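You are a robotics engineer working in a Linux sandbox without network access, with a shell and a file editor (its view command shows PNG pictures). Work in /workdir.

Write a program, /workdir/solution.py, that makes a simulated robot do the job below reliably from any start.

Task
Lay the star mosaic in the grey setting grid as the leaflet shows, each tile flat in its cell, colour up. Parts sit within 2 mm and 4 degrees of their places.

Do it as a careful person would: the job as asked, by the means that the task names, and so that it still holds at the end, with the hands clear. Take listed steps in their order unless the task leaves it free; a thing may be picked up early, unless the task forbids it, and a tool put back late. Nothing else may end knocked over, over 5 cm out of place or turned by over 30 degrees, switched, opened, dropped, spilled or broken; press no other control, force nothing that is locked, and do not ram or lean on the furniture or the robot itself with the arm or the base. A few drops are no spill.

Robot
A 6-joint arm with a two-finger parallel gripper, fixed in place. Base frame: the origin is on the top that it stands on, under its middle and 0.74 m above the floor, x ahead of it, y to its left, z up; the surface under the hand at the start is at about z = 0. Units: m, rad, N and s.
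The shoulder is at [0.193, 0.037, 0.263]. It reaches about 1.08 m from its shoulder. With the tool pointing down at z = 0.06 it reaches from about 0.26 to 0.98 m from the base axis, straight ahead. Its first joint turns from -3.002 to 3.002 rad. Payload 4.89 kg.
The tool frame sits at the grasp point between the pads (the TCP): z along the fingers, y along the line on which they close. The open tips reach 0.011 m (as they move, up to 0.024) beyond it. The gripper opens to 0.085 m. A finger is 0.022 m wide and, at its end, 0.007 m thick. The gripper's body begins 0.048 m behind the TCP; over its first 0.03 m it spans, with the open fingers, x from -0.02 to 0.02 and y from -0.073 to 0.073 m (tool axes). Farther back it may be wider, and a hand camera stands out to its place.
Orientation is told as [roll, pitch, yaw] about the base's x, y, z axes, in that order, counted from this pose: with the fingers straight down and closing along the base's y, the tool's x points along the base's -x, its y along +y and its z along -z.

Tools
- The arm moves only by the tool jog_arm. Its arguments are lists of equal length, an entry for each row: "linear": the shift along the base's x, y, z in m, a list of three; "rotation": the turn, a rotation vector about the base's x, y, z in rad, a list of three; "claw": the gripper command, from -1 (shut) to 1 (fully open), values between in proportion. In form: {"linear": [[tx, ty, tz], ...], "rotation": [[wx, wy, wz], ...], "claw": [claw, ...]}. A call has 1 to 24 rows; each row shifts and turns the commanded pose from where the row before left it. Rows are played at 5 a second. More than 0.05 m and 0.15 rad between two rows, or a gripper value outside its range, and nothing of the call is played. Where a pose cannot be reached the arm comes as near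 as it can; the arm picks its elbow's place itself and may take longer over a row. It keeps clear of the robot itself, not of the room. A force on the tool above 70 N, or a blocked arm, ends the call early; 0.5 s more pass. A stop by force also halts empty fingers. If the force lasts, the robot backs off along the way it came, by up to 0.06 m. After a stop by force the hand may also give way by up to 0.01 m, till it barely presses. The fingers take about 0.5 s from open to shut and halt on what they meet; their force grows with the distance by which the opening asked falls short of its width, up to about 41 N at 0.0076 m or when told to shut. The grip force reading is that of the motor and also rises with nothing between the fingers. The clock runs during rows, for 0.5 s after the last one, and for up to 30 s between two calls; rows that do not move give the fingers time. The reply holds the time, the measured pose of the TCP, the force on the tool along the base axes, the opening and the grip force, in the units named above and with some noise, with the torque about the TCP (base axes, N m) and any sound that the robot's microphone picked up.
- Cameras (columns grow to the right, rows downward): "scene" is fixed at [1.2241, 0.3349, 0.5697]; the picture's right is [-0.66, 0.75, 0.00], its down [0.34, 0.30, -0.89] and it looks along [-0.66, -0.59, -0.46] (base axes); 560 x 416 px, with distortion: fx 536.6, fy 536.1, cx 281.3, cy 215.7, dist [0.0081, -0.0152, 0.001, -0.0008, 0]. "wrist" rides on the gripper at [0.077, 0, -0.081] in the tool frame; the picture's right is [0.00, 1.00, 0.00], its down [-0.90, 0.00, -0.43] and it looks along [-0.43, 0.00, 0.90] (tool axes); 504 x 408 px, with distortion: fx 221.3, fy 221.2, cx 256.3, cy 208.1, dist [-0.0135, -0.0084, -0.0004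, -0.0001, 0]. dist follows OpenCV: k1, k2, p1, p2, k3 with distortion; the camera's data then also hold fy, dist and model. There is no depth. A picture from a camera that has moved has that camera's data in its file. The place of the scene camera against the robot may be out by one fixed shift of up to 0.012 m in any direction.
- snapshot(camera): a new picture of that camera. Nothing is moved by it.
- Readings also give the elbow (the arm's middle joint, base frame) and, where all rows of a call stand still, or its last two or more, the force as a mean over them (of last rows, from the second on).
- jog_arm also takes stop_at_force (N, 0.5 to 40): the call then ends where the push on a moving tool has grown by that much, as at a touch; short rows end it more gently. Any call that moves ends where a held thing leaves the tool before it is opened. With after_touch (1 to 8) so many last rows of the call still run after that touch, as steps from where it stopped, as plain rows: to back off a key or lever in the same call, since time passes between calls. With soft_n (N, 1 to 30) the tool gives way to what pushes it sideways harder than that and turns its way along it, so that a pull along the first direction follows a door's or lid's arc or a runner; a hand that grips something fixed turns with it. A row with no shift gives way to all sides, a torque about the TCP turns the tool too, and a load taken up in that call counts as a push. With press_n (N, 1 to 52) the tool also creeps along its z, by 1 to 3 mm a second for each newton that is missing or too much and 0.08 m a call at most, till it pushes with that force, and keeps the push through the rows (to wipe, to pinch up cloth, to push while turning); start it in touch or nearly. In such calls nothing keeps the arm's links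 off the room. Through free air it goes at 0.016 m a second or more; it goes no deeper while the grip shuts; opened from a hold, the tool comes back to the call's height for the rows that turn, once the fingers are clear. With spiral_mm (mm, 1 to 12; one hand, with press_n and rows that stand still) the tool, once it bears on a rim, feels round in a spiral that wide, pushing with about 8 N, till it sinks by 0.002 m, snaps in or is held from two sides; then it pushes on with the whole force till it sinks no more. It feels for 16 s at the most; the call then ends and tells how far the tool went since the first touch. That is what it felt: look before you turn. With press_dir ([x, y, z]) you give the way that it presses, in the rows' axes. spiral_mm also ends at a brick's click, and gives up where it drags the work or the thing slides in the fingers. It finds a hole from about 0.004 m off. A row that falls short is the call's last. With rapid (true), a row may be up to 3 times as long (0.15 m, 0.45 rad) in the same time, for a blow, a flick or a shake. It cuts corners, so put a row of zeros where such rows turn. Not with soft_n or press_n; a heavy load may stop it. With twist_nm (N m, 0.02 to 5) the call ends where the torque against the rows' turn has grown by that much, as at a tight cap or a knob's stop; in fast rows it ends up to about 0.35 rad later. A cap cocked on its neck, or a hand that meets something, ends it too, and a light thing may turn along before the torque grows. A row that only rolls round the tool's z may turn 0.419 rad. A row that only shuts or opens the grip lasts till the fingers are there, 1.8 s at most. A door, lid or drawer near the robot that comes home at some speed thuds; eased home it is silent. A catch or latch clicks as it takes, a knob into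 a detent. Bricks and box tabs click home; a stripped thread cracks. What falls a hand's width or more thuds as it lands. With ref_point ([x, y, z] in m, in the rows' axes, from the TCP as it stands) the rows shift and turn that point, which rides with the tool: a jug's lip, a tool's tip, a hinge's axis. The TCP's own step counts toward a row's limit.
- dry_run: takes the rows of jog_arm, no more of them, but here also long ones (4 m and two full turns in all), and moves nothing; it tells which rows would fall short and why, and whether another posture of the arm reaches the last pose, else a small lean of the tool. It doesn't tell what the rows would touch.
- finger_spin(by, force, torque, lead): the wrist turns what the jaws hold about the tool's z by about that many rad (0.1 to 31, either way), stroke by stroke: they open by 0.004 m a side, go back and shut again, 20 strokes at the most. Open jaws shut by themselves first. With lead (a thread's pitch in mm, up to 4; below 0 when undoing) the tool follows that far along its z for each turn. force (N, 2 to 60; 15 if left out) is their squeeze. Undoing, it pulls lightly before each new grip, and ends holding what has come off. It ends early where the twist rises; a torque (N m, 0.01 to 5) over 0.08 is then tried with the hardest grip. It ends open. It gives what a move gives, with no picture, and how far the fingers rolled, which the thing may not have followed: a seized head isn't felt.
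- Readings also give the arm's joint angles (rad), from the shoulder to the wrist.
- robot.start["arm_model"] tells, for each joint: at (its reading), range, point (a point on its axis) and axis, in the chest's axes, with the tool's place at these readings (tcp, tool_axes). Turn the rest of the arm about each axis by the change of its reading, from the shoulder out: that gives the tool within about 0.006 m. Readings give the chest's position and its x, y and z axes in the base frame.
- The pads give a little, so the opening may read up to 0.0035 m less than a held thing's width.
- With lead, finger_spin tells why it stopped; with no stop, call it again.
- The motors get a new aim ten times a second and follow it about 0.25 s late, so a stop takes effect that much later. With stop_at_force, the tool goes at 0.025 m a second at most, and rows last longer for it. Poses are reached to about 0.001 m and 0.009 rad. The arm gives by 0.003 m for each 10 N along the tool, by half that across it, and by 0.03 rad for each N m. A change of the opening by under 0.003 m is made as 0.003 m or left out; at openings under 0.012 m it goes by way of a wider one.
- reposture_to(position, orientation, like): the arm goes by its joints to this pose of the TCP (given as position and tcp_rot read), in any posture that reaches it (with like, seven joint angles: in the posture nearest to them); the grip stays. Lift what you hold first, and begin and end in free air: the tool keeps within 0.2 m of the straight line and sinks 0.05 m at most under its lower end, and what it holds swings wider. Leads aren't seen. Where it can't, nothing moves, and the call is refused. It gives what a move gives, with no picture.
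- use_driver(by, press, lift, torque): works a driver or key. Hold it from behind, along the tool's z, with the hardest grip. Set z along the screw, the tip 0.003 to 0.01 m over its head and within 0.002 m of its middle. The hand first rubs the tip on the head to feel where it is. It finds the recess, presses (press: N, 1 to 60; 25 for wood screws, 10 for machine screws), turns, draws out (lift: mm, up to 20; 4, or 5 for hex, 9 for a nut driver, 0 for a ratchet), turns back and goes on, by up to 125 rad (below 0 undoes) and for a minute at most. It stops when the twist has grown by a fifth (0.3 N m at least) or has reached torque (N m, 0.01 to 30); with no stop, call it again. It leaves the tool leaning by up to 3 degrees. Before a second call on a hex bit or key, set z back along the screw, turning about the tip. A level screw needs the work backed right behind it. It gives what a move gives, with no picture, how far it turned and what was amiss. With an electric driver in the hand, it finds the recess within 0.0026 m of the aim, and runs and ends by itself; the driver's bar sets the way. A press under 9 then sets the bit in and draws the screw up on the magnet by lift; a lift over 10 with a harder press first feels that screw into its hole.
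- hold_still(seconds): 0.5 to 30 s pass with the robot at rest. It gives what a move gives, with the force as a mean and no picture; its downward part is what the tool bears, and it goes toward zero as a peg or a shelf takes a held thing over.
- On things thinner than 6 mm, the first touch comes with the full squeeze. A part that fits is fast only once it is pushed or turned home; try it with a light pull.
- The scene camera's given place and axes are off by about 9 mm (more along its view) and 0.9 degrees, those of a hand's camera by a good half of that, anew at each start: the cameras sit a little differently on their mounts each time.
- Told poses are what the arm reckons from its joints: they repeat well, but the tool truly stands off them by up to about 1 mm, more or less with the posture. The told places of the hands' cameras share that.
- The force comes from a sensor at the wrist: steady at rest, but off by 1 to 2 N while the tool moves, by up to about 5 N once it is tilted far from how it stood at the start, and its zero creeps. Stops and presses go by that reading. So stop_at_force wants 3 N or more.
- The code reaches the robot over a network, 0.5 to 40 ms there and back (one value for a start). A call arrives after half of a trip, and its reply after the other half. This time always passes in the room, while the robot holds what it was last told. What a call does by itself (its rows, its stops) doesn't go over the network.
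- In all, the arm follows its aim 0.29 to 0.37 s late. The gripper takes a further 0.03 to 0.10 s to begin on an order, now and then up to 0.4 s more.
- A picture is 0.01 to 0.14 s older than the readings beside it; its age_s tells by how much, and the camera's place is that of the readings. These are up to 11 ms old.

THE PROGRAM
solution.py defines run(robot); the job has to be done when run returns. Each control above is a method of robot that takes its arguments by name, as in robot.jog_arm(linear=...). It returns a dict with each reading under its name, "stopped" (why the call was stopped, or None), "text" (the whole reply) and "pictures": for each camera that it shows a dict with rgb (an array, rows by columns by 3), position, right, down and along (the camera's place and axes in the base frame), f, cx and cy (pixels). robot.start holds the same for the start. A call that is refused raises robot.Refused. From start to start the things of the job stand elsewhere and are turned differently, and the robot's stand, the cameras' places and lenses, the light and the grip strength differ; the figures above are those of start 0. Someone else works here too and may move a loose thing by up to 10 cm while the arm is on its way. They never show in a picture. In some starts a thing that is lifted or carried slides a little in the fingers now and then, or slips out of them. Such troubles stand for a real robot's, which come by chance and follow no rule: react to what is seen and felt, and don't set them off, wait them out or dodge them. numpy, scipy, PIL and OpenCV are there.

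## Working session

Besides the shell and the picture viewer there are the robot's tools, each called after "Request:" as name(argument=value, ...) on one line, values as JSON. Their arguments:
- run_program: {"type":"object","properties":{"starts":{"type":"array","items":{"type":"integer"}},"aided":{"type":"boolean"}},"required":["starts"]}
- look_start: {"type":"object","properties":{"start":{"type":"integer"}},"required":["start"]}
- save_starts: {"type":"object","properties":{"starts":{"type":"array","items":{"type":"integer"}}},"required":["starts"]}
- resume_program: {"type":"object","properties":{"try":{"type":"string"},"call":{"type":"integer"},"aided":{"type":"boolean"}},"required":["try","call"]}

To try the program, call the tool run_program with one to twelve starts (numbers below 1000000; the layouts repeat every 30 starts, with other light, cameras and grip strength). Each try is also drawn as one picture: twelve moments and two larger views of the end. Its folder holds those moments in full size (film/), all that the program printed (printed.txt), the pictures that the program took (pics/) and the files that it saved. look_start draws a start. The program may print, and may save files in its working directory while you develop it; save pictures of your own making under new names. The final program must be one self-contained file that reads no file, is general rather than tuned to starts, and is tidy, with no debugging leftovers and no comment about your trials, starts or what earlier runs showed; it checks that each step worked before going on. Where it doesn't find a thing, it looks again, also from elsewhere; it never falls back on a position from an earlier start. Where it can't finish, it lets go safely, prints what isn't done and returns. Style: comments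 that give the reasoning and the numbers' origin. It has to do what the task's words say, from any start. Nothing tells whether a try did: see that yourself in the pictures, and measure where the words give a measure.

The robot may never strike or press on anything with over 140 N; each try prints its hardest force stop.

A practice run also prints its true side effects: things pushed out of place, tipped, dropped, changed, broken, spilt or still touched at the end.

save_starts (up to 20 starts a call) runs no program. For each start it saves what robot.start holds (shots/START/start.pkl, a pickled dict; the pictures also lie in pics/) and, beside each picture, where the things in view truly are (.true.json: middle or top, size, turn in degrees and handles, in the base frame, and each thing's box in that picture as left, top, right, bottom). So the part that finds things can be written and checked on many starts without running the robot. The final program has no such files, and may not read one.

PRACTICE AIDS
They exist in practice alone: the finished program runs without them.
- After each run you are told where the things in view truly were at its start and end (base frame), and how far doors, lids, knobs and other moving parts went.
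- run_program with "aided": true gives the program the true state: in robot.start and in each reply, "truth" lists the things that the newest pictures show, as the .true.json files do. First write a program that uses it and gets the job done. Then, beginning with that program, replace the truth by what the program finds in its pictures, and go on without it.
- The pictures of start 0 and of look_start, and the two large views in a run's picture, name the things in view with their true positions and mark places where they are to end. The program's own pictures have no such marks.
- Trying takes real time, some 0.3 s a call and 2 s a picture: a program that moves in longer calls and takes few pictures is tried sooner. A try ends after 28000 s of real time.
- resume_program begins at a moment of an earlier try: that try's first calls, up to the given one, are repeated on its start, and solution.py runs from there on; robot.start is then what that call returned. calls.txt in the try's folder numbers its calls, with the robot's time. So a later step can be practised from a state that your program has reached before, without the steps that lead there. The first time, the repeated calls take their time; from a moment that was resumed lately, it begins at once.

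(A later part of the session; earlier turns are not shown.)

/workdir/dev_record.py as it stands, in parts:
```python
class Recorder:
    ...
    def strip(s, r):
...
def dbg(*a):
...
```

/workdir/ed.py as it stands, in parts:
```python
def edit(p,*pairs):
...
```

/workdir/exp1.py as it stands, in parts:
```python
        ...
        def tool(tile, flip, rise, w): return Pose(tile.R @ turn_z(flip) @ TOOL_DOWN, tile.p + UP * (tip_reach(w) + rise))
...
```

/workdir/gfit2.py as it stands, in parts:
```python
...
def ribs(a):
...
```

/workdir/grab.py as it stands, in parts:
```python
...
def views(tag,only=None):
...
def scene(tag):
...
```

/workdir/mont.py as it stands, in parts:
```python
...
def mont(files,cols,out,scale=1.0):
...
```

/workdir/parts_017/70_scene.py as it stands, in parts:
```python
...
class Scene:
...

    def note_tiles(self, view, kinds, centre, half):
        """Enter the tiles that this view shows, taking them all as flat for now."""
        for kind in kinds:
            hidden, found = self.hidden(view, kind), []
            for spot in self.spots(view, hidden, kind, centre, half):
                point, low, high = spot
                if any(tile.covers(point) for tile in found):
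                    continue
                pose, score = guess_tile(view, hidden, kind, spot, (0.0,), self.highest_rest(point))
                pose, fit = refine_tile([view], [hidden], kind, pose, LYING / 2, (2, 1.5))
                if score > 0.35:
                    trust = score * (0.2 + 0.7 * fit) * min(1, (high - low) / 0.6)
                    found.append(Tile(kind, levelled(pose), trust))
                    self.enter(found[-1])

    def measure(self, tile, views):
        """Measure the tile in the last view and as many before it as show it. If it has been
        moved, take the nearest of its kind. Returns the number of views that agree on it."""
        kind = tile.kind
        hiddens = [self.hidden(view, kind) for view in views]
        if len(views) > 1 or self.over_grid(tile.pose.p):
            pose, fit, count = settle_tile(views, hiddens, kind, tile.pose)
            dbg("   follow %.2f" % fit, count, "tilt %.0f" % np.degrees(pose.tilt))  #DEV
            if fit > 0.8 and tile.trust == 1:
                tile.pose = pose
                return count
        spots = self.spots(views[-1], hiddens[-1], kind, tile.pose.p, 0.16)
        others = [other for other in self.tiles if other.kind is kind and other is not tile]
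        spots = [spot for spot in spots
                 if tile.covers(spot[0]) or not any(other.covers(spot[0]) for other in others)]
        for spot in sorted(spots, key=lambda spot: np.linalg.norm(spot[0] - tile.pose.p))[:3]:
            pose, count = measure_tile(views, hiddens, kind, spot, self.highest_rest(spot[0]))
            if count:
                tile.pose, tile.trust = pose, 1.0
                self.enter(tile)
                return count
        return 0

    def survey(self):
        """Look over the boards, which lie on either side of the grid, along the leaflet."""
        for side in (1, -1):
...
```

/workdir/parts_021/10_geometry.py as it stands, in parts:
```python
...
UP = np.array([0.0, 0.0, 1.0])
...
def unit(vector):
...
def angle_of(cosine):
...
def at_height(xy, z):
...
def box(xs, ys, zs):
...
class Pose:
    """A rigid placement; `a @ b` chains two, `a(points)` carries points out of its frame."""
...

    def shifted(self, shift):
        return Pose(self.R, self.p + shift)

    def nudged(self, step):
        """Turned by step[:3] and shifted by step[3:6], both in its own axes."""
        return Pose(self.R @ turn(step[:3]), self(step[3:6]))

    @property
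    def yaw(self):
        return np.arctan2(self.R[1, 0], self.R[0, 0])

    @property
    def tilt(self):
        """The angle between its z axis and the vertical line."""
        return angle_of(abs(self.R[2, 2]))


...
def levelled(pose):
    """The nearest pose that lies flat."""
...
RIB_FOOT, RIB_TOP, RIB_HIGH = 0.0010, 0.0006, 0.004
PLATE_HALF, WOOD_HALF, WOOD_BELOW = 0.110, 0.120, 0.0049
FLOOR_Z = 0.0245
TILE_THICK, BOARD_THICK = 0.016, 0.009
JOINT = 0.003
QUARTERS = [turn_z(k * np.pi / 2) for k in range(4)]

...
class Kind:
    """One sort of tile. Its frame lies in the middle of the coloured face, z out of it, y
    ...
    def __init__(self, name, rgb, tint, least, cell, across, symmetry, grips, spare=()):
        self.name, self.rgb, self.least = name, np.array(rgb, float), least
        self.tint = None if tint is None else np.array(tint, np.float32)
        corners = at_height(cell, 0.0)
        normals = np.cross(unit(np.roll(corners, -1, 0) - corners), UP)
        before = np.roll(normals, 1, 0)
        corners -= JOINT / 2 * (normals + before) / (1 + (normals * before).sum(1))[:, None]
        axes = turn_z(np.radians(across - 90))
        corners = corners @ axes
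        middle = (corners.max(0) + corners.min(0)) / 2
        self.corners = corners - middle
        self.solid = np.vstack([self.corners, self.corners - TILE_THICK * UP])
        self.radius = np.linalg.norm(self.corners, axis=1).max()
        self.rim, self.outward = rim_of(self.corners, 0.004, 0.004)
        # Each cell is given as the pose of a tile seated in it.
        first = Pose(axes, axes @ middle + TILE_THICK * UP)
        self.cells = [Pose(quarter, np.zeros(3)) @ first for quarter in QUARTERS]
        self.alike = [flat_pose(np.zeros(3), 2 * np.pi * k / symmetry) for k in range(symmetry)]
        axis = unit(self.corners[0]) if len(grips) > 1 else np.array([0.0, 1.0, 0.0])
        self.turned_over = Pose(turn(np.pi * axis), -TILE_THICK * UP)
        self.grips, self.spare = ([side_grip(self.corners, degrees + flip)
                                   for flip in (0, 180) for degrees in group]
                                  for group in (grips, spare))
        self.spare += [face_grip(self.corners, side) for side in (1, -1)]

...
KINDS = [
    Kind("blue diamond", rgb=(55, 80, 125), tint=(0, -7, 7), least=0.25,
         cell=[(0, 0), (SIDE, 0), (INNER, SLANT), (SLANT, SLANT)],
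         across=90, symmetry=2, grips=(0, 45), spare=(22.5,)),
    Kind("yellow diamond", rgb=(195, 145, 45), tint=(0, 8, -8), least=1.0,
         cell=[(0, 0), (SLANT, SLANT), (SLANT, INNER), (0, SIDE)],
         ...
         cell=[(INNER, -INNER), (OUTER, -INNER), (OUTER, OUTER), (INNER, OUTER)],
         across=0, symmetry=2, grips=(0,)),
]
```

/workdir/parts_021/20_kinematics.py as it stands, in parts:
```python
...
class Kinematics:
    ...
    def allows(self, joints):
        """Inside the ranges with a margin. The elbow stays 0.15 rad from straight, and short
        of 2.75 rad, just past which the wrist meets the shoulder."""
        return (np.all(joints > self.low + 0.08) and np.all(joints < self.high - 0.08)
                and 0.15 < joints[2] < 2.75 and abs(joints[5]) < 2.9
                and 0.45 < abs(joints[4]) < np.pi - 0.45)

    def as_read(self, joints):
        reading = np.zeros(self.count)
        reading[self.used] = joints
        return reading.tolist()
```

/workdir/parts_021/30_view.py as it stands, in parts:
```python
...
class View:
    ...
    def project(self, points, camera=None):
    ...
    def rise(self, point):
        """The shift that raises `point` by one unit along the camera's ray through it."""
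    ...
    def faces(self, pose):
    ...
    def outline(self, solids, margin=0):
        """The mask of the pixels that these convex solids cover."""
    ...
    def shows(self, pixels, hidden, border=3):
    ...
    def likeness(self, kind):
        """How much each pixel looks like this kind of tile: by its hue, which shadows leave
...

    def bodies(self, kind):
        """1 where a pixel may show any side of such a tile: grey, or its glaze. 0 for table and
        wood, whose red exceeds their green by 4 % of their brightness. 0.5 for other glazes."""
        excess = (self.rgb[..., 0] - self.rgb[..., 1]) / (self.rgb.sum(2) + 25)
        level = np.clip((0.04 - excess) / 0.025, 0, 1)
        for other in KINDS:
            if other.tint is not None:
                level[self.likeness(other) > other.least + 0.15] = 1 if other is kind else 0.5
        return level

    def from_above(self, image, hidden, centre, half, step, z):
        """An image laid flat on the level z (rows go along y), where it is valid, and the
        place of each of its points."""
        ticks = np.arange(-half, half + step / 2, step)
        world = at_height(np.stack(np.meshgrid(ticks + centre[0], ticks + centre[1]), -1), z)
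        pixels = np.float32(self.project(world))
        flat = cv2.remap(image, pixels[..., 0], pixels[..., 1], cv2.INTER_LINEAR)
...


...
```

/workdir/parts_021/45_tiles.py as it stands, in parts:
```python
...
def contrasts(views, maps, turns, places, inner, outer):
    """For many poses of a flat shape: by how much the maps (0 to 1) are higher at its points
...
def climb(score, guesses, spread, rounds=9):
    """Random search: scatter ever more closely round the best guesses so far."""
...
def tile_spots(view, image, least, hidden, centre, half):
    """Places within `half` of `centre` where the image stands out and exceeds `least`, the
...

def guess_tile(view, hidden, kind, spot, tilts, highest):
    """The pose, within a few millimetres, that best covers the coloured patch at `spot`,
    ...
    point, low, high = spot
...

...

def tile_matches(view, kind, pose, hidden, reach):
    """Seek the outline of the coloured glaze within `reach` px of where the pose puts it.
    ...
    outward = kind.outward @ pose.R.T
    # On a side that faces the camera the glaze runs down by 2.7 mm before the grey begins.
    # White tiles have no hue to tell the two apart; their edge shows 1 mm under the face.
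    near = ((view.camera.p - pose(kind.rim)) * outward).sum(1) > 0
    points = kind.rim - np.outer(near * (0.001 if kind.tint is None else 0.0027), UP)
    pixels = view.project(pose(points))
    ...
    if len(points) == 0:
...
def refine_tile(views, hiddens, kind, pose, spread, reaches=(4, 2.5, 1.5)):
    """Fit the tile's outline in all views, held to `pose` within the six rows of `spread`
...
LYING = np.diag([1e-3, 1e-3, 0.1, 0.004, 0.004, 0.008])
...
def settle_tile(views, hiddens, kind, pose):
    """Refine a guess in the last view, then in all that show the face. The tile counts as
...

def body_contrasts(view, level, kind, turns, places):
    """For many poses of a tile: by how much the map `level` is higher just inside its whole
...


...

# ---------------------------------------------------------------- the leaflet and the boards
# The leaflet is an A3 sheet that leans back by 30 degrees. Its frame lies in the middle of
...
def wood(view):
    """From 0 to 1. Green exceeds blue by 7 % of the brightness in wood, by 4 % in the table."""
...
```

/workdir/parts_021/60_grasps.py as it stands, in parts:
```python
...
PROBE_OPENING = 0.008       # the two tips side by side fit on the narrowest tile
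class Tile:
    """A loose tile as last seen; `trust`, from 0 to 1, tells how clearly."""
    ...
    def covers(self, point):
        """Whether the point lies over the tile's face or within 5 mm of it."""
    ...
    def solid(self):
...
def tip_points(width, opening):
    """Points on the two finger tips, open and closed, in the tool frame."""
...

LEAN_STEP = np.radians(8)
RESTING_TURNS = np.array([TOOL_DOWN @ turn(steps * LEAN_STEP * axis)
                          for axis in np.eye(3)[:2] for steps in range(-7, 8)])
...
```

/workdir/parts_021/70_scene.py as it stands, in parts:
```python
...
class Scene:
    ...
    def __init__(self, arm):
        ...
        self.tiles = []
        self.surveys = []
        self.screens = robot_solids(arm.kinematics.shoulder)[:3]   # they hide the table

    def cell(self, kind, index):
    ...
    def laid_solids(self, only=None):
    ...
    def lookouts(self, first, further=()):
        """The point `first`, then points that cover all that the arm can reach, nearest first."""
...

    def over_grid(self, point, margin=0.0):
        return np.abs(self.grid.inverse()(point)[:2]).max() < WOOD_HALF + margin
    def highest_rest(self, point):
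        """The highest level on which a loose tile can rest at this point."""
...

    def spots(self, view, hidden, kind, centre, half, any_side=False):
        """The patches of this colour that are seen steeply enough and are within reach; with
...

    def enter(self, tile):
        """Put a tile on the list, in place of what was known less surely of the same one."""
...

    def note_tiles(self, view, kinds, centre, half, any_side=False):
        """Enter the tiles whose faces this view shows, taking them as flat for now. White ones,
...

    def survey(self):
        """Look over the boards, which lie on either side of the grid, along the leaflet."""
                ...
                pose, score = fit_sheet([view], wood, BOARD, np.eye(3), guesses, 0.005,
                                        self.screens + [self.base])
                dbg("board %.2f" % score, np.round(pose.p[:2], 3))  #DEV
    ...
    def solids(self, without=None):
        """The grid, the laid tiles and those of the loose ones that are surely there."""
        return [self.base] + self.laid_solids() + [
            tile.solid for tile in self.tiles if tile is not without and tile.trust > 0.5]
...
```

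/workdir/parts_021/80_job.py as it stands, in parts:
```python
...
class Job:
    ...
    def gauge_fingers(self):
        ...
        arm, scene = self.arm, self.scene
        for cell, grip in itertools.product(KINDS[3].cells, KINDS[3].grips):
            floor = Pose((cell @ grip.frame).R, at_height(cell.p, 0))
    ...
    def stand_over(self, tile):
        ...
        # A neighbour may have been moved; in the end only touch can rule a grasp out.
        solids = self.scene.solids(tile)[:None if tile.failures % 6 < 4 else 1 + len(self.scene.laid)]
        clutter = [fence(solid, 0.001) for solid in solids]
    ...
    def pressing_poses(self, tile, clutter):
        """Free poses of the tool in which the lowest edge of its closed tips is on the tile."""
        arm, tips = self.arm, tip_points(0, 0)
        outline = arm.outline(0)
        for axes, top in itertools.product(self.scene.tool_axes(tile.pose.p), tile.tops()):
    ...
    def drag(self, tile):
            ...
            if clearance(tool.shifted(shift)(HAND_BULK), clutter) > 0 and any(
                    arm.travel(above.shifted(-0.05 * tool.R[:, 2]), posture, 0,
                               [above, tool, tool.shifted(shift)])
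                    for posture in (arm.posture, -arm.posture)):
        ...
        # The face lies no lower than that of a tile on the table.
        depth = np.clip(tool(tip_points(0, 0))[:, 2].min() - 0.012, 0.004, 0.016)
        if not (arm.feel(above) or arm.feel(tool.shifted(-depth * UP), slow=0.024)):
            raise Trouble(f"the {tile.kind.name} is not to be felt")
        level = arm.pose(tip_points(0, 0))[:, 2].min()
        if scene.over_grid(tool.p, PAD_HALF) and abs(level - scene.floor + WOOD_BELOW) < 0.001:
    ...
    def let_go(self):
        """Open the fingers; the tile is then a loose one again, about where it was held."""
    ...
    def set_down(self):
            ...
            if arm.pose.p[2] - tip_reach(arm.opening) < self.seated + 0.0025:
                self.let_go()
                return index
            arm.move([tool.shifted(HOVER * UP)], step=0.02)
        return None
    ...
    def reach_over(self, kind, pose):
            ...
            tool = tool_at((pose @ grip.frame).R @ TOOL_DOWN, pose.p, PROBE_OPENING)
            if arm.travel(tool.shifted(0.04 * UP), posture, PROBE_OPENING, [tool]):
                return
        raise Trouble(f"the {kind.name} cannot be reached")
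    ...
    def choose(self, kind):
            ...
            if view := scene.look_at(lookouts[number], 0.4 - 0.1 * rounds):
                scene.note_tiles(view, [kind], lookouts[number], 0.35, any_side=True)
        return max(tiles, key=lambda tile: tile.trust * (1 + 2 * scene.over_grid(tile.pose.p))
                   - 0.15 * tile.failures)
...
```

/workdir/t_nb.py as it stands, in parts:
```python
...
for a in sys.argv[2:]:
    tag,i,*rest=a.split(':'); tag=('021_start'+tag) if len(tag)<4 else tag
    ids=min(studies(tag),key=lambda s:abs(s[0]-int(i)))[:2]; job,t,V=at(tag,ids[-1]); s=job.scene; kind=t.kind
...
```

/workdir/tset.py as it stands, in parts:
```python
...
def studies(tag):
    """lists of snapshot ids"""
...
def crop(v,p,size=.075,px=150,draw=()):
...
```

```bash
cd /workdir; cat t_white.py; cat ed.py; cat runs/02[01]_*/dbg.txt | grep "   try 0.0" | awk '{print substr($4,1,3), ($7<7?"flat":"tilt")}' | sort | uniq -c; sed -n '/^def white_balance/,$p' parts/40_grid.py; cat t_new3.py
```

```text
import sys; from tset import *
def ratios(v,s,kind,pose):
    if pose.R[2,2]<0: pose=pose@kind.turned_over
    pts=pose(np.vstack([.5*kind.rim,.2*kind.rim])); ring=at_height(pose(np.vstack([kind.rim+d*kind.outward for d in (.02,.03)])),0.004)
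    hid=grown(v.hand,4)|v.outline(s.screens+[s.base]+[t.solid for t in s.tiles]+[pose(kind.solid)],3)
    a=np.int32(v.project(pts)); b=v.project(ring); ok=v.shows(b,hid); b=np.int32(b[ok])
    if not v.shows(a,v.hand).all(): return None
    f=np.median(v.rgb[a[:,1],a[:,0]],0); g=v.rgb[b[:,1],b[:,0]]; w=wood(v)[b[:,1],b[:,0]]
    r=lambda m,c:(f[1]/np.median(g[m,c]) if m.sum()>8 else np.nan)
    return f[1],r(w>.8,0),r(w<.2,0),r(w<.2,1),(f[1]/np.median((g[w<.2,0]-g[w<.2,2])) if (w<.2).sum()>8 else np.nan)
for tag in sys.argv[1:]:
    W=[];B=[]
    for ids in studies(tag):
        job,t,V=at(tag,ids[0]); S=load(tag)[0]; s=job.scene
        # pose after the last measurement is not cached: measure again
        if t.kind.tint is None and t.trust>.5:
            t.trust=.9
            if s.measure(t,[V[ids[0]]]) and t.flat and not s.over_grid(t.pose.p):
                r=ratios(V[ids[0]],s,t.kind,t.pose)
                if r: W.append('%d:%.0f w%.2f t%.2f %.2f'%(ids[0],r[0],r[1],r[2],r[4]))
        job,t,V=at(tag,ids[-1])
        if t.kind.tint is not None and t.pose.R[2,2]<-.99 and len(B)<3:
            r=ratios(V[ids[-1]],s,t.kind,t.pose)
            if r: B.append('%d:%.0f w%.2f t%.2f %.2f'%(ids[0],r[0],r[1],r[2],r[4]))
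    print(tag[-3:],'W',' | '.join(W).replace('wnan ','').replace('tnan nan',''),'\n    B' if B else '',' | '.join(B).replace('wnan ','').replace('tnan nan',''))
def edit(p,*pairs):
    p='/workdir/parts/'+p; s=open(p).read()
    for a,b in pairs:
        if isinstance(a,tuple): a=s[s.index(a[0]):s.index(a[1],s.index(a[0])) if a[1] else None]
        assert s.count(a)==1,(s.count(a),a)
        s=s.replace(a,b)
    open(p,'w').write(s)
      2 0.3 flat
      1 0.3 tilt
     10 0.4 tilt
      1 0.5 flat
     10 0.5 tilt
      2 0.6 flat
      6 0.6 tilt
     11 0.7 flat
     10 0.7 tilt
     73 0.8 flat
     26 0.8 tilt
    458 0.9 flat
     45 0.9 tilt
def white_balance(views, grid):
    """Gains for red, green and blue that make the floor of the empty grid a neutral grey."""
    spots = grid(np.array([cell.p * [1, 1, 0] for kind in KINDS for cell in kind.cells]))
    shares = []
    for view in views:
        pixels = view.project(spots)
        columns, rows = np.rint(pixels[view.shows(pixels, grown(view.hand, 8))]).astype(int).T
        colours = cv2.blur(view.rgb, (5, 5))[rows, columns]
        shares.append(colours / colours.mean(1, keepdims=True))
    return 1 / np.median(np.vstack(shares), 0)
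import sys,grab,lib,hook,numpy as np,cv2,time,collections,pickle,os
from lib import *
lib.dbg=print
def state(tag,T):
    f='/workdir/cal/st_%s_%d.pkl'%(tag,T)
    if not os.path.exists(f):
        m,old,views=hook.upto(tag,T); s=old.scene
        pickle.dump(dict(grid=(s.grid.R,s.grid.p),boards=s.boards,laid=[(m.KINDS.index(k),i) for k,i in s.laid],tiles=[(m.KINDS.index(t.kind),t.pose.R,t.pose.p,t.trust) for t in s.tiles],reading=old.arm.reading),open(f,'wb'))
    d=pickle.load(open(f,'rb')); job=grab.scene(tag); s=job.scene; arm=job.arm
    s.grid=Pose(*d['grid']); s.boards=d['boards']; s.laid=[(KINDS[k],i) for k,i in d['laid']]; s.tiles=[Tile(KINDS[k],Pose(R,p),t) for k,R,p,t in d['tiles']]
    c=grab.cal(tag); s.surveys=list(grab.views(tag,range(c['calls'])).values())[-2:]
    arm.note(d['reading']); arm.aim=arm.pose
    arm.in_reach=lambda *a:True
    def mv(path,opening=None,step=0): arm.aim=arm.pose=path[-1]; arm.joints=arm.kinematics.solve(arm.aim,arm.posture)[0]
    arm.move=mv
    def cp(p):
        arm.posture=p; b=arm.joints[0]; mv([Pose(turn_z(b-p*np.pi/2)@TOOL_DOWN,at_height(arm.kinematics.shoulder,.2)+.4*turn_z(b)[:,0])]); return True
    arm.change_posture=cp
    return job
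class Done(Exception): pass
def trial(job,tile):
    s,arm=job.scene,job.arm
    print(tile.kind.name,np.round(tile.pose.p,4),np.round(tile.pose.R[:,2],2))
    t=time.process_time(); g=job.stand_over(tile); print('  grasp',g and (g.upright,round(float(g.cost),2),round(np.degrees((tile.pose@g.tool).tilt))),'%.1fs'%(time.process_time()-t))
    if g: return None
    got=[]; tr=arm.travel
    def travel(target,posture,opening=None,then=()):
        ok=tr(target,posture,opening,then)
        if ok and len(then)==3: got.append(then[2].p-then[1].p); print('  drag',np.round(1000*got[0]),'tilt %.0f'%np.degrees(target.tilt),'posture',posture); raise Done
        return ok
    arm.travel=travel; t=time.process_time()
    try: job.drag(tile)
    except Trouble as e: print(' ',e)
    except Done: pass
    arm.travel=tr; print('  %.1fs'%(time.process_time()-t))
    return got[0] if got else None
if __name__=='__main__':
    job=state(sys.argv[1],int(sys.argv[2])); P=np.array([float(x) for x in sys.argv[3:5]])
    tile=min(job.scene.tiles,key=lambda t:np.linalg.norm(t.pose.p[:2]-P))
    if len(sys.argv)>5: tile.pose.p[:2]=[float(x) for x in sys.argv[5:7]]
    for _ in range(4):
        d=trial(job,tile)
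        if d is None: break
        tile.pose=tile.pose.shifted(d)
```

```bash
cd /workdir; cp -r parts parts_021b; cat > /tmp/e.py <<'EOF'
from ed import edit
edit('10_geometry.py',
("TILE_THICK, BOARD_THICK = 0.016, 0.009\n","TILE_THICK, BOARD_THICK = 0.016, 0.009\nGLAZE_DEEP = 0.0027         # the glaze runs this far down a tile's grey sides\n"),
("""        self.radius = np.linalg.norm(self.corners, axis=1).max()
""","""        self.normals = np.vstack([UP, -UP, normals @ axes])     # of face, back and sides
        self.radius = np.linalg.norm(self.corners, axis=1).max()
"""))
edit('20_kinematics.py',
(('        """Inside the ranges with a margin.','    def as_read'),
'''        """Inside the ranges with a margin. The elbow stays 0.15 rad from straight, and short
        of 2.75 rad, just past which the wrist meets the shoulder. The upper arm leans back
        by 0.22 rad at the most, as the robot keeps it off the pole behind."""
        return (np.all(joints > self.low + 0.08) and np.all(joints < self.high - 0.08)
                and joints[1] > -0.22 and 0.15 < joints[2] < 2.75
                and 0.45 < abs(joints[4]) < np.pi - 0.45 and abs(joints[5]) < 2.9)

'''))
edit('30_view.py',
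(('    def bodies(self, kind):','    def from_above'),
'''    def body_maps(self, kind, hidden, plate):
        """Four maps for finding a tile whichever way up. The first is 1 where a pixel may show
        such a tile, grey or glazed, the second where it shows its glaze. The third is the log
        of the brightness, and the fourth is 0 where nothing can be told."""
        red, green, _ = np.moveaxis(self.rgb, 2, 0)
        light = self.rgb.sum(2) + 25
        # In table and wood, red exceeds green by 4 % of the brightness; in a tile, by 1 %.
        body = np.clip((0.04 - (red - green) / light) / 0.025, 0, 1)
        # The grid's plate is a neutral grey, while in a tile red exceeds blue by 2 %.
        soft = cv2.GaussianBlur(self.rgb, (0, 0), 0.8)
        warm = np.clip(((soft[..., 0] - soft[..., 2]) / light - 0.006) / 0.012, 0, 1)
        body *= np.where(self.outline([plate], 1) & (soft.max(2) < 240), warm, 1)
        for other in KINDS:
            if other.tint is not None:
                body[self.likeness(other) > other.least + 0.15] = 1 if other is kind else 0.3
        glaze = np.zeros_like(body)
        if kind.tint is not None:
            excess = self.likeness(kind) - kind.least
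            glaze = np.clip(0.45 + 2 * excess, 0, 1)
            body = np.maximum(body, np.clip(1 + excess / 0.15, 0, 1) * (kind.least < 0.3))
        return np.float32(np.dstack([np.where(hidden, 0.5, body), glaze, np.log(light), hidden == 0]))

'''))
edit('45_tiles.py',
("""    # On a side that faces the camera the glaze runs down by 2.7 mm before the grey begins.
    # White tiles have no hue to tell the two apart; their edge shows 1 mm under the face.
""","""    # On a side that faces the camera the outline lies where the glaze ends. White tiles
    # have no hue to tell it from the grey; their edge shows 1 mm under the face.
"""),
("(0.001 if kind.tint is None else 0.0027)","(0.001 if kind.tint is None else GLAZE_DEEP)"),
(("def guess_tile(view","def tile_matches"),
'''def guess_flat(view, hidden, kind, spot, highest):
    """The flat pose, resting no higher than `highest`, that best covers the coloured patch at
    `spot` to within a few millimetres, and its score from 0 to 1."""
    point, low, high = spot
    level = np.clip((view.likeness(kind) - low) / (high - low) * 2.5 - 0.9, 0, 1)
    level = np.float32(np.where(hidden > 0, 0.5, level))
    inner = np.vstack([kind.rim - 0.002 * kind.outward, 0.5 * kind.rim[::2]])
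    outer = kind.rim + 0.003 * kind.outward

    def poses(x):
        """From the yaw, the shift along and across the tile, and the height of its back."""
        turns = Rotation.from_rotvec(x[:, :1] * UP).as_matrix()
        places = point + (turns @ at_height(x[:, 1:3], 0)[..., None])[..., 0]
        z = np.clip(x[:, 3], 0, highest) + TILE_THICK
        return turns, places + np.outer(z - point[2], view.rise(point))

    random = np.random.default_rng(0)
    guesses = np.column_stack([random.uniform(0, 2 * np.pi, 600),
                               random.uniform(-1, 1, (600, 2)) * [kind.radius - 0.015, 0.005],
                               random.uniform(-0.005, highest + 0.005, 600)])
    best, score = climb(lambda x: contrasts([view], [level], *poses(x), inner, outer), guesses,
                        np.array([0.006 / kind.radius, kind.radius / 8, 0.003, 0.005]))
    turns, places = poses(best[None])
    return Pose(turns[0], places[0]), score


'''),
(("def body_contrasts(","# ---------------------------------------------------------------- the leaflet"),
'''class Body:
    """A kind of tile as a solid, to be matched where its face is not seen or does not stand
    out. Its faces are numbered as in `Kind.normals`."""

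    def __init__(self, kind):
        self.kind, count = kind, len(kind.corners)
        ring, later = np.arange(count), np.roll(np.arange(count), -1)
        # The edges round the face, round the back and between the two: their ends and faces.
        self.starts, self.ends = np.r_[ring, ring + count, ring], np.r_[later, later + count, ring + count]
        self.left = np.tile(ring + 2, 3)
        self.right = np.r_[np.repeat([0, 1], count), np.roll(ring, 1) + 2]
        # Sample points, as mixtures of the corners: their face, whether glazed, and their area.
        top, back = np.split(np.eye(2 * count), 2)
        area, rows = ConvexHull(kind.corners[:, :2]).volume, []
        for k, share in itertools.product(ring, (0.2, 0.5, 0.8)):
            upper, lower = ((1 - share) * face[k] + share * face[later[k]] for face in (top, back))
            side = np.linalg.norm(kind.corners[later[k]] - kind.corners[k]) * TILE_THICK
            for inset in (0.2, 0.55):
                rows += [(upper + inset * (top.mean(0) - upper), 0, True, area / (6 * count)),
                         (lower + inset * (back.mean(0) - lower), 1, False, area / (6 * count))]
            rows += [(upper + depth * (lower - upper), 2 + k, depth < 0.1, side / 12)
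                     for depth in (0.08, 0.33, 0.6, 0.87)]
        mixtures, self.face, self.glazed, self.area = map(np.array, zip(*rows))
        patch = 2 * self.face + self.glazed
        fellows = patch[:, None] == patch
        self.mixtures, self.averaging = np.float32(mixtures), np.float32(fellows / fellows.sum(0))

    @staticmethod
    def sample(maps, pixels):
        flat = np.ascontiguousarray(pixels.reshape(len(pixels), -1, 2))
        seen = cv2.remap(maps, flat, None, cv2.INTER_LINEAR, borderValue=(0.5, 0, 0, 0))
        return np.moveaxis(seen.reshape(*pixels.shape[:-1], 4), -1, 0)

    def outline_scores(self, maps, corners, facing):
        """How much of the outline, where a face that is seen meets one that is not, lies on
        the border of body or glaze, or at least on a step in brightness. Unseen counts 0.4."""
        starts = corners[:, self.starts]
        spans = corners[:, self.ends] - starts
        normals = unit(spans[..., ::-1] * np.float32([1, -1]))
        normals *= np.sign(((starts - corners.mean(1, keepdims=True)) * normals).sum(2))[..., None]
        points = starts + np.float32([0.15, 0.5, 0.85])[:, None, None, None] * spans
        body, glaze, light, known = np.stack([self.sample(maps, np.moveaxis(points + off * normals, 0, 2))
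                                              for off in (-3.5, -1.3, 1.3, 3.5)], 1)
        edge = np.max([body[:2].mean(0) - body[2:].mean(0),
                       (glaze[:2].mean(0) - glaze[2:].mean(0)) * (self.right == 0)[:, None],
                       0.7 * np.minimum(np.abs(light[1] - light[2]) / 0.3, 1) * body[1]], 0)
        edge = 0.4 + (edge - 0.4) * known[1] * known[2]
        lengths = np.linalg.norm(spans, axis=2) * ((facing[:, self.left] > 0) != (facing[:, self.right] > 0))
        return (edge.mean(2) * lengths).sum(1) / (lengths.sum(1) + 1e-9)

    def flaws(self, maps, corners, facing):
        """How much of the inside is no body, is unevenly lit within a face, or has the glaze
        in the wrong place. White glaze only shows in being brighter than the grey next to it."""
        body, glaze, light, known = self.sample(maps, self.mixtures @ corners)
        weights = np.maximum(facing, 0)[:, self.face] * self.area
        weights *= known / (weights.sum(1, keepdims=True) + 1e-12)
        if self.kind.tint is None:
            brighter = np.clip((light - np.roll(light, -1, 1)) / 0.2, -1, 1)
            colour = -0.4 * brighter * (self.glazed & (self.face > 1))
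        else:
            colour = 0.6 * np.abs(glaze - self.glazed)
        uneven = np.minimum(np.abs(light - light @ self.averaging), 0.3)
        return (weights * (0.4 * (1 - body) + 0.6 * uneven + colour)).sum(1)

    def scores(self, views, all_maps, turns, places):
        """For many poses: near 1 for a perfect match, and under 0.4 where there is no tile."""
        kind, total = self.kind, 0
        for view, maps in zip(views, all_maps):
            eye = np.einsum("nij,ni->nj", turns, view.camera.p - places)
            facing = eye @ kind.normals.T - (kind.solid @ kind.normals.T).max(0)
            corners = np.float32(view.project(kind.solid @ turns.transpose(0, 2, 1) + places[:, None]))
            total += self.outline_scores(maps, corners, facing) - self.flaws(maps, corners, facing)
        return total / len(views)

    def guess(self, views, all_maps, point, highest):
        """The best pose near `point`, resting no higher than `highest`, and its score. Each
        face is tried as the lowest, both lying on it and leaning."""
        kind, middle = self.kind, self.kind.solid.mean(0)

        def poses(x):
            """From yaw, lean, shift, a further shift along the tile and its lowest height."""
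            turns = (Rotation.from_rotvec(at_height(x[:, 1:3], 0))
                     * Rotation.from_rotvec(x[:, :1] * UP) * rest).as_matrix()
            z = np.clip(x[:, 6], 0, highest) - (turns[:, 2] @ (kind.solid - middle).T).min(1)
            places = (point + at_height(x[:, 3:5], 0) + turns[:, :, 0] * x[:, 5:6]
                      + np.outer(z - point[2], views[-1].rise(point)))
            return turns, places - turns @ middle

        random, found = np.random.default_rng(0), []
        count, length = int(25000 * kind.radius), kind.radius - 0.02
        for lean, normal in itertools.product((0, 0.4), kind.normals):
            if (kind.corners @ normal).max() > 0.05:
                continue        # a bar does not stay on end
            rest = Rotation.align_vectors([-UP], [normal])[0]
            guesses = np.column_stack([
                random.uniform(0, 2 * np.pi, count),
                random.normal(size=(count, 2)) * lean * min(1, 0.04 / kind.radius),
                random.uniform(-1, 1, (count, 3)) * [0.012, 0.012, length],
                random.uniform(-0.005, highest + 0.005, count)])
            spread = np.array([0.008 / kind.radius, lean / 2, lean / 2, 0.004, 0.004, length / 5, 0.004])
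            best, score = climb(lambda x: self.scores(views, all_maps, *poses(x)), guesses, spread, 10)
            turns, places = poses(best[None])
            # A leaning pose has more freedom, so it has to do clearly better.
            found.append((Pose(turns[0], places[0]), score - 0.03 * (lean > 0)))
        return max(found, key=lambda result: result[1])


BODIES = {kind: Body(kind) for kind in KINDS}


def measure_face(views, hiddens, kind, spot, highest):
    """The pose of a tile whose face is at `spot` in the last view and about level, how well
    its outline fits, and the number of the views that show it."""
    pose, score = guess_flat(views[-1], hiddens[-1], kind, spot, highest)
    if score < 0.78:
        dbg("   score %.2f" % score)  #DEV
        return pose, 0.0, 0
    pose, fit, count = settle_tile(views, hiddens, kind, pose)
    dbg("   try %.2f %.2f" % (score, fit), count, "tilt %.0f" % np.degrees(pose.tilt), "low %.1f" % (1000 * pose(kind.solid)[:, 2].min()))  #DEV
    return pose, fit * (-0.006 < pose(kind.solid)[:, 2].min() < highest + 0.008), count


def measure_body(views, hiddens, all_maps, kind, point, highest):
    """The pose of a tile near `point`, whichever way up, and its score. Where its face is
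    seen well, the outline of that gives the pose more finely."""
    pose, score = BODIES[kind].guess(views, all_maps, point, highest)
    settled, fit, count = settle_tile(views, hiddens, kind, pose)
    second = BODIES[kind].scores(views, all_maps, settled.R[None], settled.p[None])[0]
    dbg("   body %.2f n%d tilt %.0f low %.0f | settled %.2f n%d %.2f" % (score, len(views), np.degrees(angle_of(pose.R[2, 2])), 1000 * pose(kind.solid)[:, 2].min(), fit, count, second))  #DEV
    if fit > 0.7 and count >= min(2, len(views)) and second > score - 0.12:
        return settled, score
    return levelled(pose) if pose.R[2, 2] > np.cos(np.radians(7)) else pose, score


'''))
edit('70_scene.py',
("        self.surveys = []\n","        self.fallen = set()     # the kinds of which a tile has been lost from the hand\n        self.surveys = []\n"),
(("    @property\n    def base(self):","    def over_grid"),
'''    @property
    def base(self):
        """The grid as two solids: its wooden base, and its plate up to the top of the ribs."""
        return [self.grid(box((-half, half), (-half, half), (-FLOOR_Z, top)))
                for half, top in ((WOOD_HALF, -WOOD_BELOW), (PLATE_HALF, RIB_HIGH))]

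'''),
(("    def spots(self","    def enter("),
'''    def body_maps(self, view, hidden, kind):
        """Laid white tiles would pass for the grey of any other, so they are left out."""
        whites = view.outline(self.laid_solids(WHITE), 1)
        return view.body_maps(kind, hidden | whites, self.base[1])

    def floor_level(self, view, hidden, image):
        """The image's level on the grid's floor, in the square cells that are seen."""
        pixels = view.project(self.grid(np.array([cell.p * [1, 1, 0] for cell in SQUARE.cells])))
        columns, rows = np.int32(pixels[view.shows(pixels, hidden)]).T
        return np.median(cv2.blur(image, (5, 5))[rows, columns]) if len(rows) else np.inf

    def spots(self, view, hidden, image, least, centre, half):
        """The patches in the image that are seen steeply enough and are within reach."""
        return [spot for spot in tile_spots(view, image, least, hidden, centre, half)
                if np.linalg.norm(view.rise(spot[0])) < 2.2 and np.linalg.norm(spot[0]) < 1.2]

    def face_spots(self, view, hidden, kind, centre, half):
        """Patches of this colour. On the grid a white one has to stand out from the grey
        floor by a sixth or more."""
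        image = view.likeness(kind)
        spots = self.spots(view, hidden, image, kind.least, centre, half)
        if kind is not WHITE:
            return spots
        floor = self.floor_level(view, hidden, image)
        return [(point, floor - 0.1 if self.over_grid(point) else low, high)
                for point, low, high in spots if high > floor + 0.15 or not self.over_grid(point)]

    def body_spots(self, view, hidden, maps, centre, half):
        return self.spots(view, hidden, np.ascontiguousarray(maps[..., 0]), 0.75, centre, half)

    def shows_back(self, view, tile):
        """Whether a white tile that lies flat has its grey back up. The green of its face is
        1.2 times the red of wood or more, and 1.8 times that of the table; its back's is about
        1.0 and 1.4 times that. On the grid, the face is a fifth brighter than the floor."""
        kind, hidden = tile.kind, self.hidden(view, tile.kind)
        columns, rows = np.int32(np.clip(view.project(tile.pose(0.4 * kind.rim)), 0, view.size - 1)).T
        green = np.median(view.rgb[rows, columns, 1])
        if self.over_grid(tile.pose.p):
            return green < 1.2 * self.floor_level(view, hidden, view.rgb[..., 1].copy()) < np.inf
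        ring = np.vstack([tile.pose(kind.rim + away * kind.outward) for away in (0.02, 0.03)])
        pixels = view.project(at_height(ring, BOARD_THICK / 2))
        bare = view.shows(pixels, hidden | view.outline(self.solids(), 3))
        columns, rows = np.int32(pixels[bare]).T
        least = view.rgb[rows, columns, 0] * np.where(wood(view)[rows, columns] > 0.5, 1.14, 1.7)
        dbg("   white %.2f" % (green / np.median(least)), len(least))  #DEV
        return len(least) > 8 and green < np.median(least)

'''),
(("    def note_tiles(","    def survey("),
'''    def note_tiles(self, view, kinds, centre, half):
        """Enter the tiles whose faces this view shows, taking them as flat for now."""
        for kind in kinds:
            hidden, found = self.hidden(view, kind), []
            for spot in self.face_spots(view, hidden, kind, centre, half):
                point, low, high = spot
                if any(tile.covers(point) for tile in found):
                    continue
                pose, score = guess_flat(view, hidden, kind, spot, self.highest_rest(point))
                pose, fit = refine_tile([view], [hidden], kind, pose, LYING / 2, (2, 1.5))
                trust = score * (0.2 + 0.7 * fit) * min(1, (high - low) / 0.6)
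                # The grey sides of other tiles get a trust of up to a third as white faces.
                least = 0 if kind is not WHITE else 0.3 if self.over_grid(point) else 0.5
                if score > 0.35 and trust > least:
                    found.append(Tile(kind, levelled(pose), trust))
            for tile in found:
                self.enter(tile)

    def note_bodies(self, view, kind, centre, half):
        """Enter what this view shows of tiles of this kind that lie some other way up."""
        hidden = self.hidden(view, kind)
        maps = self.body_maps(view, hidden, kind)
        for point, *_ in self.body_spots(view, hidden, maps, centre, half)[:16]:
            if not any(tile.covers(point) for tile in self.tiles if tile.trust > 0.5):
                pose, score = BODIES[kind].guess([view], [maps], point, self.highest_rest(point))
                dbg("   note body %.2f" % score, np.round(point, 3))  #DEV
                if score > 0.55:
                    self.enter(Tile(kind, pose, 0.7 * score))

    def measurements(self, tile, views):
        """Poses that these views give for the tile, the likeliest first, each with the number
        of views that agree on it. If the tile has been moved, they are of others near by."""
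        kind, view = tile.kind, views[-1]
        hiddens = [self.hidden(each, kind) for each in views]
        # The outline of a white face is less telling, as it lacks a hue.
        good_fit = 0.85 if kind is WHITE and not self.over_grid(tile.pose.p) else 0.8
        if tile.trust == 1 and (len(views) > 1 or self.over_grid(tile.pose.p)):
            pose, fit, count = settle_tile(views, hiddens, kind, tile.pose)
            dbg("   follow %.2f" % fit, count, "tilt %.0f" % np.degrees(pose.tilt))  #DEV
            if fit > good_fit and count >= min(2, len(views)):
                yield pose, count
        maps = [self.body_maps(each, hidden, kind) for each, hidden in zip(views, hiddens)]
        middle = tile.solid.mean(0)
        others = [other for other in self.tiles if other is not tile and other.trust > 0.5]
        tries = [(spot, True) for spot in self.face_spots(view, hiddens[-1], kind, middle, 0.16)]
        tries += [(spot, False) for spot in self.body_spots(view, hiddens[-1], maps[-1], middle, 0.16)]
        tries = [(spot, coloured) for spot, coloured in tries if tile.covers(spot[0]) or not any(
            other.covers(spot[0]) for other in others if other.kind is kind or not coloured)]
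        tries.sort(key=lambda entry: np.linalg.norm(entry[0][0] - middle) - 0.03 * entry[1])
        for spot, coloured in tries[:5]:
            point, highest = spot[0], self.highest_rest(spot[0])
            face, fit, count = (measure_face(views, hiddens, kind, spot, highest) if coloured
                                else (None, 0, 0))
            if fit > good_fit:
                yield face, count
            # Views from before the tile was found elsewhere may not show it.
            showing = [entry for entry in zip(views, hiddens, maps) if entry[0] is view
                       or entry[0].shows(entry[0].project(point[None]), entry[1], 20)[0]]
            pose, score = measure_body(*zip(*showing), kind, point, highest)
            if score > (0.45 if len(showing) > 1 else 0.52):
                yield pose, len(showing)
            if fit > good_fit - 0.15 and face.tilt < 0.01:
                yield face, count

    def measure(self, tile, views):
        """Measure the tile in these views. Returns the number of those that agree on it."""
        for pose, count in self.measurements(tile, views):
            tile.pose, tile.trust = pose, 1.0
            self.enter(tile)
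            if tile.kind is WHITE:
                # Of a white tile only the brightness tells face from back, and only if level.
                if pose.R[2, 2] < -0.3:
                    tile.pose = pose @ WHITE.turned_over
                if tile.flat and WHITE in self.fallen and self.shows_back(views[-1], tile):
                    tile.pose = tile.pose @ WHITE.turned_over
            return count
        return 0

'''),
("self.screens + [self.base])","self.screens + self.base)"),
("return [self.base] + self.laid_solids()","return self.base + self.laid_solids()"),
)
edit('10_geometry.py',
("""         across=0, symmetry=2, grips=(0,)),
]
""","""         across=0, symmetry=2, grips=(0,)),
]
WHITE, SQUARE = KINDS[2:4]
"""))
edit('80_job.py',
("KINDS[3].cells, KINDS[3].grips","SQUARE.cells, SQUARE.grips"),
("else 1 + len(self.scene.laid)]","else 2 + len(self.scene.laid)]"),
("""                scene.note_tiles(view, [kind], lookouts[number], 0.35, any_side=True)
""","""                scene.note_tiles(view, [kind], lookouts[number], 0.35)
                scene.note_bodies(view, kind, lookouts[number], 0.35)
"""),
("""            self.let_go()
            rest = FLOOR_Z""","""            self.let_go()
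            scene.fallen.add(self.tile.kind)
            rest = FLOOR_Z"""),
("arm, tips = self.arm, tip_points(0, 0)\n        outline = arm.outline(0)","arm, tips = self.arm, PROBE_TIPS\n        outline = arm.outline(PROBE_OPENING)"),
("posture, 0,\n","posture, PROBE_OPENING,\n"),
("tool(tip_points(0, 0))[:, 2].min() - 0.012","tool(PROBE_TIPS)[:, 2].min() - 0.012"),
("arm.pose(tip_points(0, 0))[:, 2].min()","arm.pose(PROBE_TIPS)[:, 2].min()"),
)
edit('60_grasps.py',
("LEAN_STEP = np.radians(8)\n","PROBE_TIPS = tip_points(PROBE_OPENING, PROBE_OPENING)\nLEAN_STEP = np.radians(8)\n"))
EOF
python /tmp/e.py; sh build.sh; grep -n "KINDS\[" parts/*.py; cat > t_ms.py <<'EOF'
# replay the studies with the new measure(); show overlays for all but the plain ones
import sys,time; from tset import *; from mont import mont
ims=[]; out=sys.argv[1]; log=[]
lib.dbg=lambda *a:log.append(' '.join(map(str,a)).strip())
for tag in sys.argv[2:]:
    tag='021_start'+tag if len(tag)<4 else tag; seen=[]
    for ids in studies(tag):
        job,t,V=at(tag,ids[0]); s=job.scene; s.fallen.add(WHITE); kind=t.kind; p0=t.pose.p
        if sum(np.linalg.norm(p0-p)<.015 and k is kind for k,p in seen)>=1: continue
        seen.append((kind,p0)); views=[]; log.clear(); t0=time.process_time()
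        for i in ids[:3]:
            views.append(V[i]); n=s.measure(t,views)
            if n>1: break
        if len(log)<=2 and n and t.flat and not any('body' in l for l in log): continue
        txt='%s:%d%s n%d t%.0f'%(tag[-3:],ids[0],kind.name[0],n,np.degrees(angle_of(t.pose.R[2,2])))
        print(txt,'%.0fs'%(time.process_time()-t0),'moved %.0f'%(1000*np.linalg.norm(t.pose.p-p0)),'|',log[-1] if log else '',flush=True)
        im=crop(views[-1],t.solid.mean(0),.05 if kind.radius<.05 else .1,130,[(kind,t.pose,(255,0,255))] if n else []); cv2.putText(im,txt,(2,12),0,.4,(0,255,255),1); ims.append(im)
mont(ims,12,out)
EOF
ls cal/set_*; export OMP_NUM_THREADS=1; timeout 550 python t_ms.py v/a.png 107 111 112
```

```text
parts/10_geometry.py:254:WHITE, SQUARE = KINDS[2:4]
cal/set_020_start107.pkl
cal/set_021_start107.pkl
cal/set_021_start127.pkl
cal/set_021_start130.pkl
cal/set_021_start133.pkl
cal/set_021_start135.pkl
cal/set_021_start136.pkl
cal/set_021_start139.pkl
cal/set_021_start140.pkl
cal/set_021_start143.pkl
cal/set_021_start147.pkl
cal/set_021_start149.pkl
107:206y n2 t12 0s moved 9 | follow 0.80 2 tilt 12
107:252w n2 t0 0s moved 10 | white 1.29 66
107:317w n2 t47 5s moved 69 | body 0.82 n2 tilt 43 low -4 | settled 0.77 n2 0.78
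107:336w n2 t39 2s moved 13 | body 0.76 n2 tilt 41 low -2 | settled 0.83 n2 0.74
107:366w n2 t0 0s moved 47 | white 1.21 48
107:391w n2 t25 1s moved 16 | follow 0.87 2 tilt 25
107:438w n2 t90 1s moved 15 | body 0.63 n2 tilt 90 low 0 | settled 0.00 n0 0.24
107:457w n2 t90 1s moved 29 | body 0.95 n2 tilt 90 low 0 | settled 0.69 n1 0.91
107:481w n2 t180 0s moved 40 | white 0.86 68
107:527r n1 t2 0s moved 10 | try 1.00 0.98 1 tilt 2 low 0.4
107:608g n2 t90 4s moved 63 | body 0.76 n2 tilt 90 low 3 | settled 0.00 n0 0.47
107:621g n3 t90 9s moved 2 | body 0.61 n3 tilt 90 low 1 | settled 0.54 n1 0.57
107:677g n2 t86 2s moved 49 | body 0.66 n2 tilt 86 low -2 | settled 0.00 n0 0.35
107:747g n2 t18 0s moved 9 | follow 0.93 2 tilt 18
107:767g n2 t15 1s moved 36 | follow 0.91 2 tilt 15
107:838g n2 t90 2s moved 9 | body 0.72 n2 tilt 90 low -0 | settled 0.71 n1 0.66
107:856g n2 t90 2s moved 12 | body 0.81 n2 tilt 90 low 0 | settled 0.68 n1 0.78
107:899g n2 t90 4s moved 13 | body 0.65 n2 tilt 90 low 0 | settled 0.00 n0 0.62
107:927g n2 t90 2s moved 23 | body 0.94 n2 tilt 90 low 0 | settled 0.95 n1 0.89
107:989g n2 t90 2s moved 23 | body 0.95 n2 tilt 90 low 0 | settled 0.97 n1 0.95
107:1062g n2 t163 9s moved 186 | body 0.68 n2 tilt 163 low -2 | settled 0.00 n0 -0.03
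107:1121g n2 t165 2s moved 42 | body 0.76 n2 tilt 165 low 5 | settled 0.00 n0 0.65
107:1213g n2 t169 2s moved 56 | body 0.66 n2 tilt 169 low -5 | settled 0.00 n0 0.53
107:1247g n0 t29 9s moved 0 | body 0.39 n3 tilt 0 low 2 | settled 0.00 n3 0.39Traceback (most recent call last):
  File "/workdir/t_ms.py", line 7, in <module>
    for ids in studies(tag):
               ~~~~~~~^^^^^
  File "/workdir/tset.py", line 26, in studies
    S,V,job=load(tag); out=[]; last=None
            ~~~~^^^^^
  File "/workdir/tset.py", line 16, in load
    def load(tag): return pickle.load(open('/workdir/cal/set_%s.pkl'%tag,'rb')),Lazy(tag),grab.scene(tag)
                                      ~~~~^^^^^^^^^^^^^^^^^^^^^^^^^^^^^^^^^^^^
FileNotFoundError: [Errno 2] No such file or directory: '/workdir/cal/set_021_start111.pkl'
```

```bash
cd /workdir; export OMP_NUM_THREADS=1; (timeout 560 python t_ms.py v/a.png 107 127 130 133 135 > /tmp/a.txt 2>&1 &  timeout 560 python t_ms.py v/b.png 136 139 140 143 147 149 > /tmp/b.txt 2>&1; wait); wc -l /tmp/a.txt /tmp/b.txt; grep -h " n0 t\| n1 t\|Error" /tmp/a.txt /tmp/b.txt | cut -c1-130
```

```text
   91 /tmp/a.txt
  109 /tmp/b.txt
  200 total
107:527r n1 t2 0s moved 10 | try 1.00 0.98 1 tilt 2 low 0.4
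107:1247g n0 t29 9s moved 0 | body 0.39 n3 tilt 0 low 2 | settled 0.00 n3 0.39
133:366b n0 t112 4s moved 0 | body 0.20 n3 tilt 121 low 42 | settled 0.00 n0 0.23
133:401b n0 t121 6s moved 0 | body 0.04 n3 tilt 110 low 46 | settled 0.00 n0 0.07
133:425b n0 t62 6s moved 104 | body 0.44 n1 tilt 0 low 0 | settled 0.00 n1 0.44
133:453b n0 t60 4s moved 96 | body 0.10 n2 tilt 180 low 2 | settled 0.00 n0 0.10
133:483b n1 t67 3s moved 180 | body 0.65 n1 tilt 67 low 9 | settled 0.00 n0 0.37
133:694b n0 t139 11s moved 0 | body 0.40 n3 tilt 90 low 9 | settled 0.00 n0 0.40
133:710b n1 t147 7s moved 232 | body 0.55 n1 tilt 147 low -0 | settled 0.00 n0 0.40
133:813b n0 t0 9s moved 0 | body 0.34 n2 tilt 106 low 43 | settled 0.00 n0 0.37
135:315b n1 t155 1s moved 8 | body 0.81 n1 tilt 155 low 2 | settled 0.00 n0 0.49
135:377b n0 t180 1s moved 0 | follow 0.00 0 tilt 0
135:423b n0 t0 0s moved 0 | 
135:456b n0 t0 2s moved 0 | body 0.43 n1 tilt 90 low 0 | settled 0.00 n0 0.43
135:476b n0 t0 3s moved 0 | body 0.37 n1 tilt 0 low 3 | settled 0.00 n1 0.37
135:495b n0 t0 2s moved 0 | body 0.26 n2 tilt 119 low 38 | settled 0.00 n0 0.29
135:577b n1 t87 1s moved 2 | body 0.83 n1 tilt 86 low -3 | settled 0.85 n1 0.83
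136:517w n0 t0 4s moved 0 | body 0.37 n2 tilt 180 low 32 | settled 0.00 n0 0.29
136:890g n1 t0 1s moved 1 | body 0.93 n1 tilt 0 low 0 | settled 0.76 n1 0.87
136:1072g n0 t0 6s moved 0 | body 0.40 n3 tilt 180 low 9 | settled 0.00 n0 0.40
136:1091g n0 t0 4s moved 0 | body 0.40 n1 tilt 0 low 0 | settled 0.00 n1 0.40
136:1254g n0 t0 6s moved 0 | body 0.40 n3 tilt 0 low 9 | settled 0.00 n3 0.40
139:258b n0 t0 7s moved 0 | body 0.02 n3 tilt 146 low 7 | settled 0.00 n0 0.00
139:284b n0 t0 6s moved 0 | body 0.35 n2 tilt 90 low 38 | settled 0.00 n0 0.35
139:313b n0 t0 10s moved 0 | body 0.10 n2 tilt 133 low 7 | settled 0.00 n0 -0.17
139:358b n0 t0 5s moved 0 | body 0.19 n2 tilt 90 low 8 | settled 0.00 n0 0.19
139:378b n0 t0 5s moved 0 | body 0.04 n3 tilt 129 low 30 | settled 0.00 n0 0.07
139:502b n0 t0 3s moved 0 | body 0.40 n2 tilt 0 low 9 | settled 0.00 n2 0.40
139:550b n0 t0 8s moved 0 | body 0.44 n1 tilt 90 low -0 | settled 0.00 n0 0.44
139:570b n0 t0 8s moved 0 | body 0.15 n3 tilt 180 low 6 | settled 0.00 n0 0.10
140:206y n1 t91 1s moved 152 | body 0.75 n1 tilt 91 low -1 | settled 0.00 n0 0.39
140:209y n1 t18 0s moved 6 | try 0.82 0.87 1 tilt 18 low 0.3
143:174b n0 t155 0s moved 0 | follow 0.00 0 tilt 25
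143:196b n0 t0 4s moved 0 | body 0.31 n1 tilt 125 low 9 | settled 0.00 n0 0.34
143:230b n0 t112 1s moved 0 | body 0.45 n1 tilt 90 low 18 | settled 0.00 n0 0.45
143:274b n0 t0 1s moved 0 | body 0.40 n1 tilt 0 low 4 | settled 0.00 n1 0.40
143:305b n0 t0 0s moved 0 | 
143:340b n0 t0 0s moved 0 | 
143:375b n0 t0 0s moved 0 | 
143:395b n0 t0 0s moved 0 | 
143:617b n0 t0 0s moved 0 | 
147:51b n1 t10 0s moved 8 | try 1.00 0.96 1 tilt 10 low 9.8
147:288y n1 t2 0s moved 4 | try 1.00 0.92 1 tilt 2 low 11.5
147:525w n0 t42 2s moved 194 | follow 0.00 0 tilt 42
147:563w n0 t54 6s moved 262 | follow 0.00 0 tilt 54
147:639w n0 t20 10s moved 42 | body 0.20 n3 tilt 66 low 23 | settled 0.00 n0 0.23
147:663w n0 t111 11s moved 0 | body 0.20 n3 tilt 0 low 0 | settled 0.00 n0 0.05
147:691w n1 t57 1s moved 28 | body 0.53 n1 tilt 57 low 0 | settled 0.00 n0 0.34
147:1192w n0 t109 7s moved 0 | body 0.36 n2 tilt 32 low 5 | settled 0.36 n2 0.20
149:479w n1 t8 0s moved 6 | try 1.00 0.91 1 tilt 8 low -3.5
```

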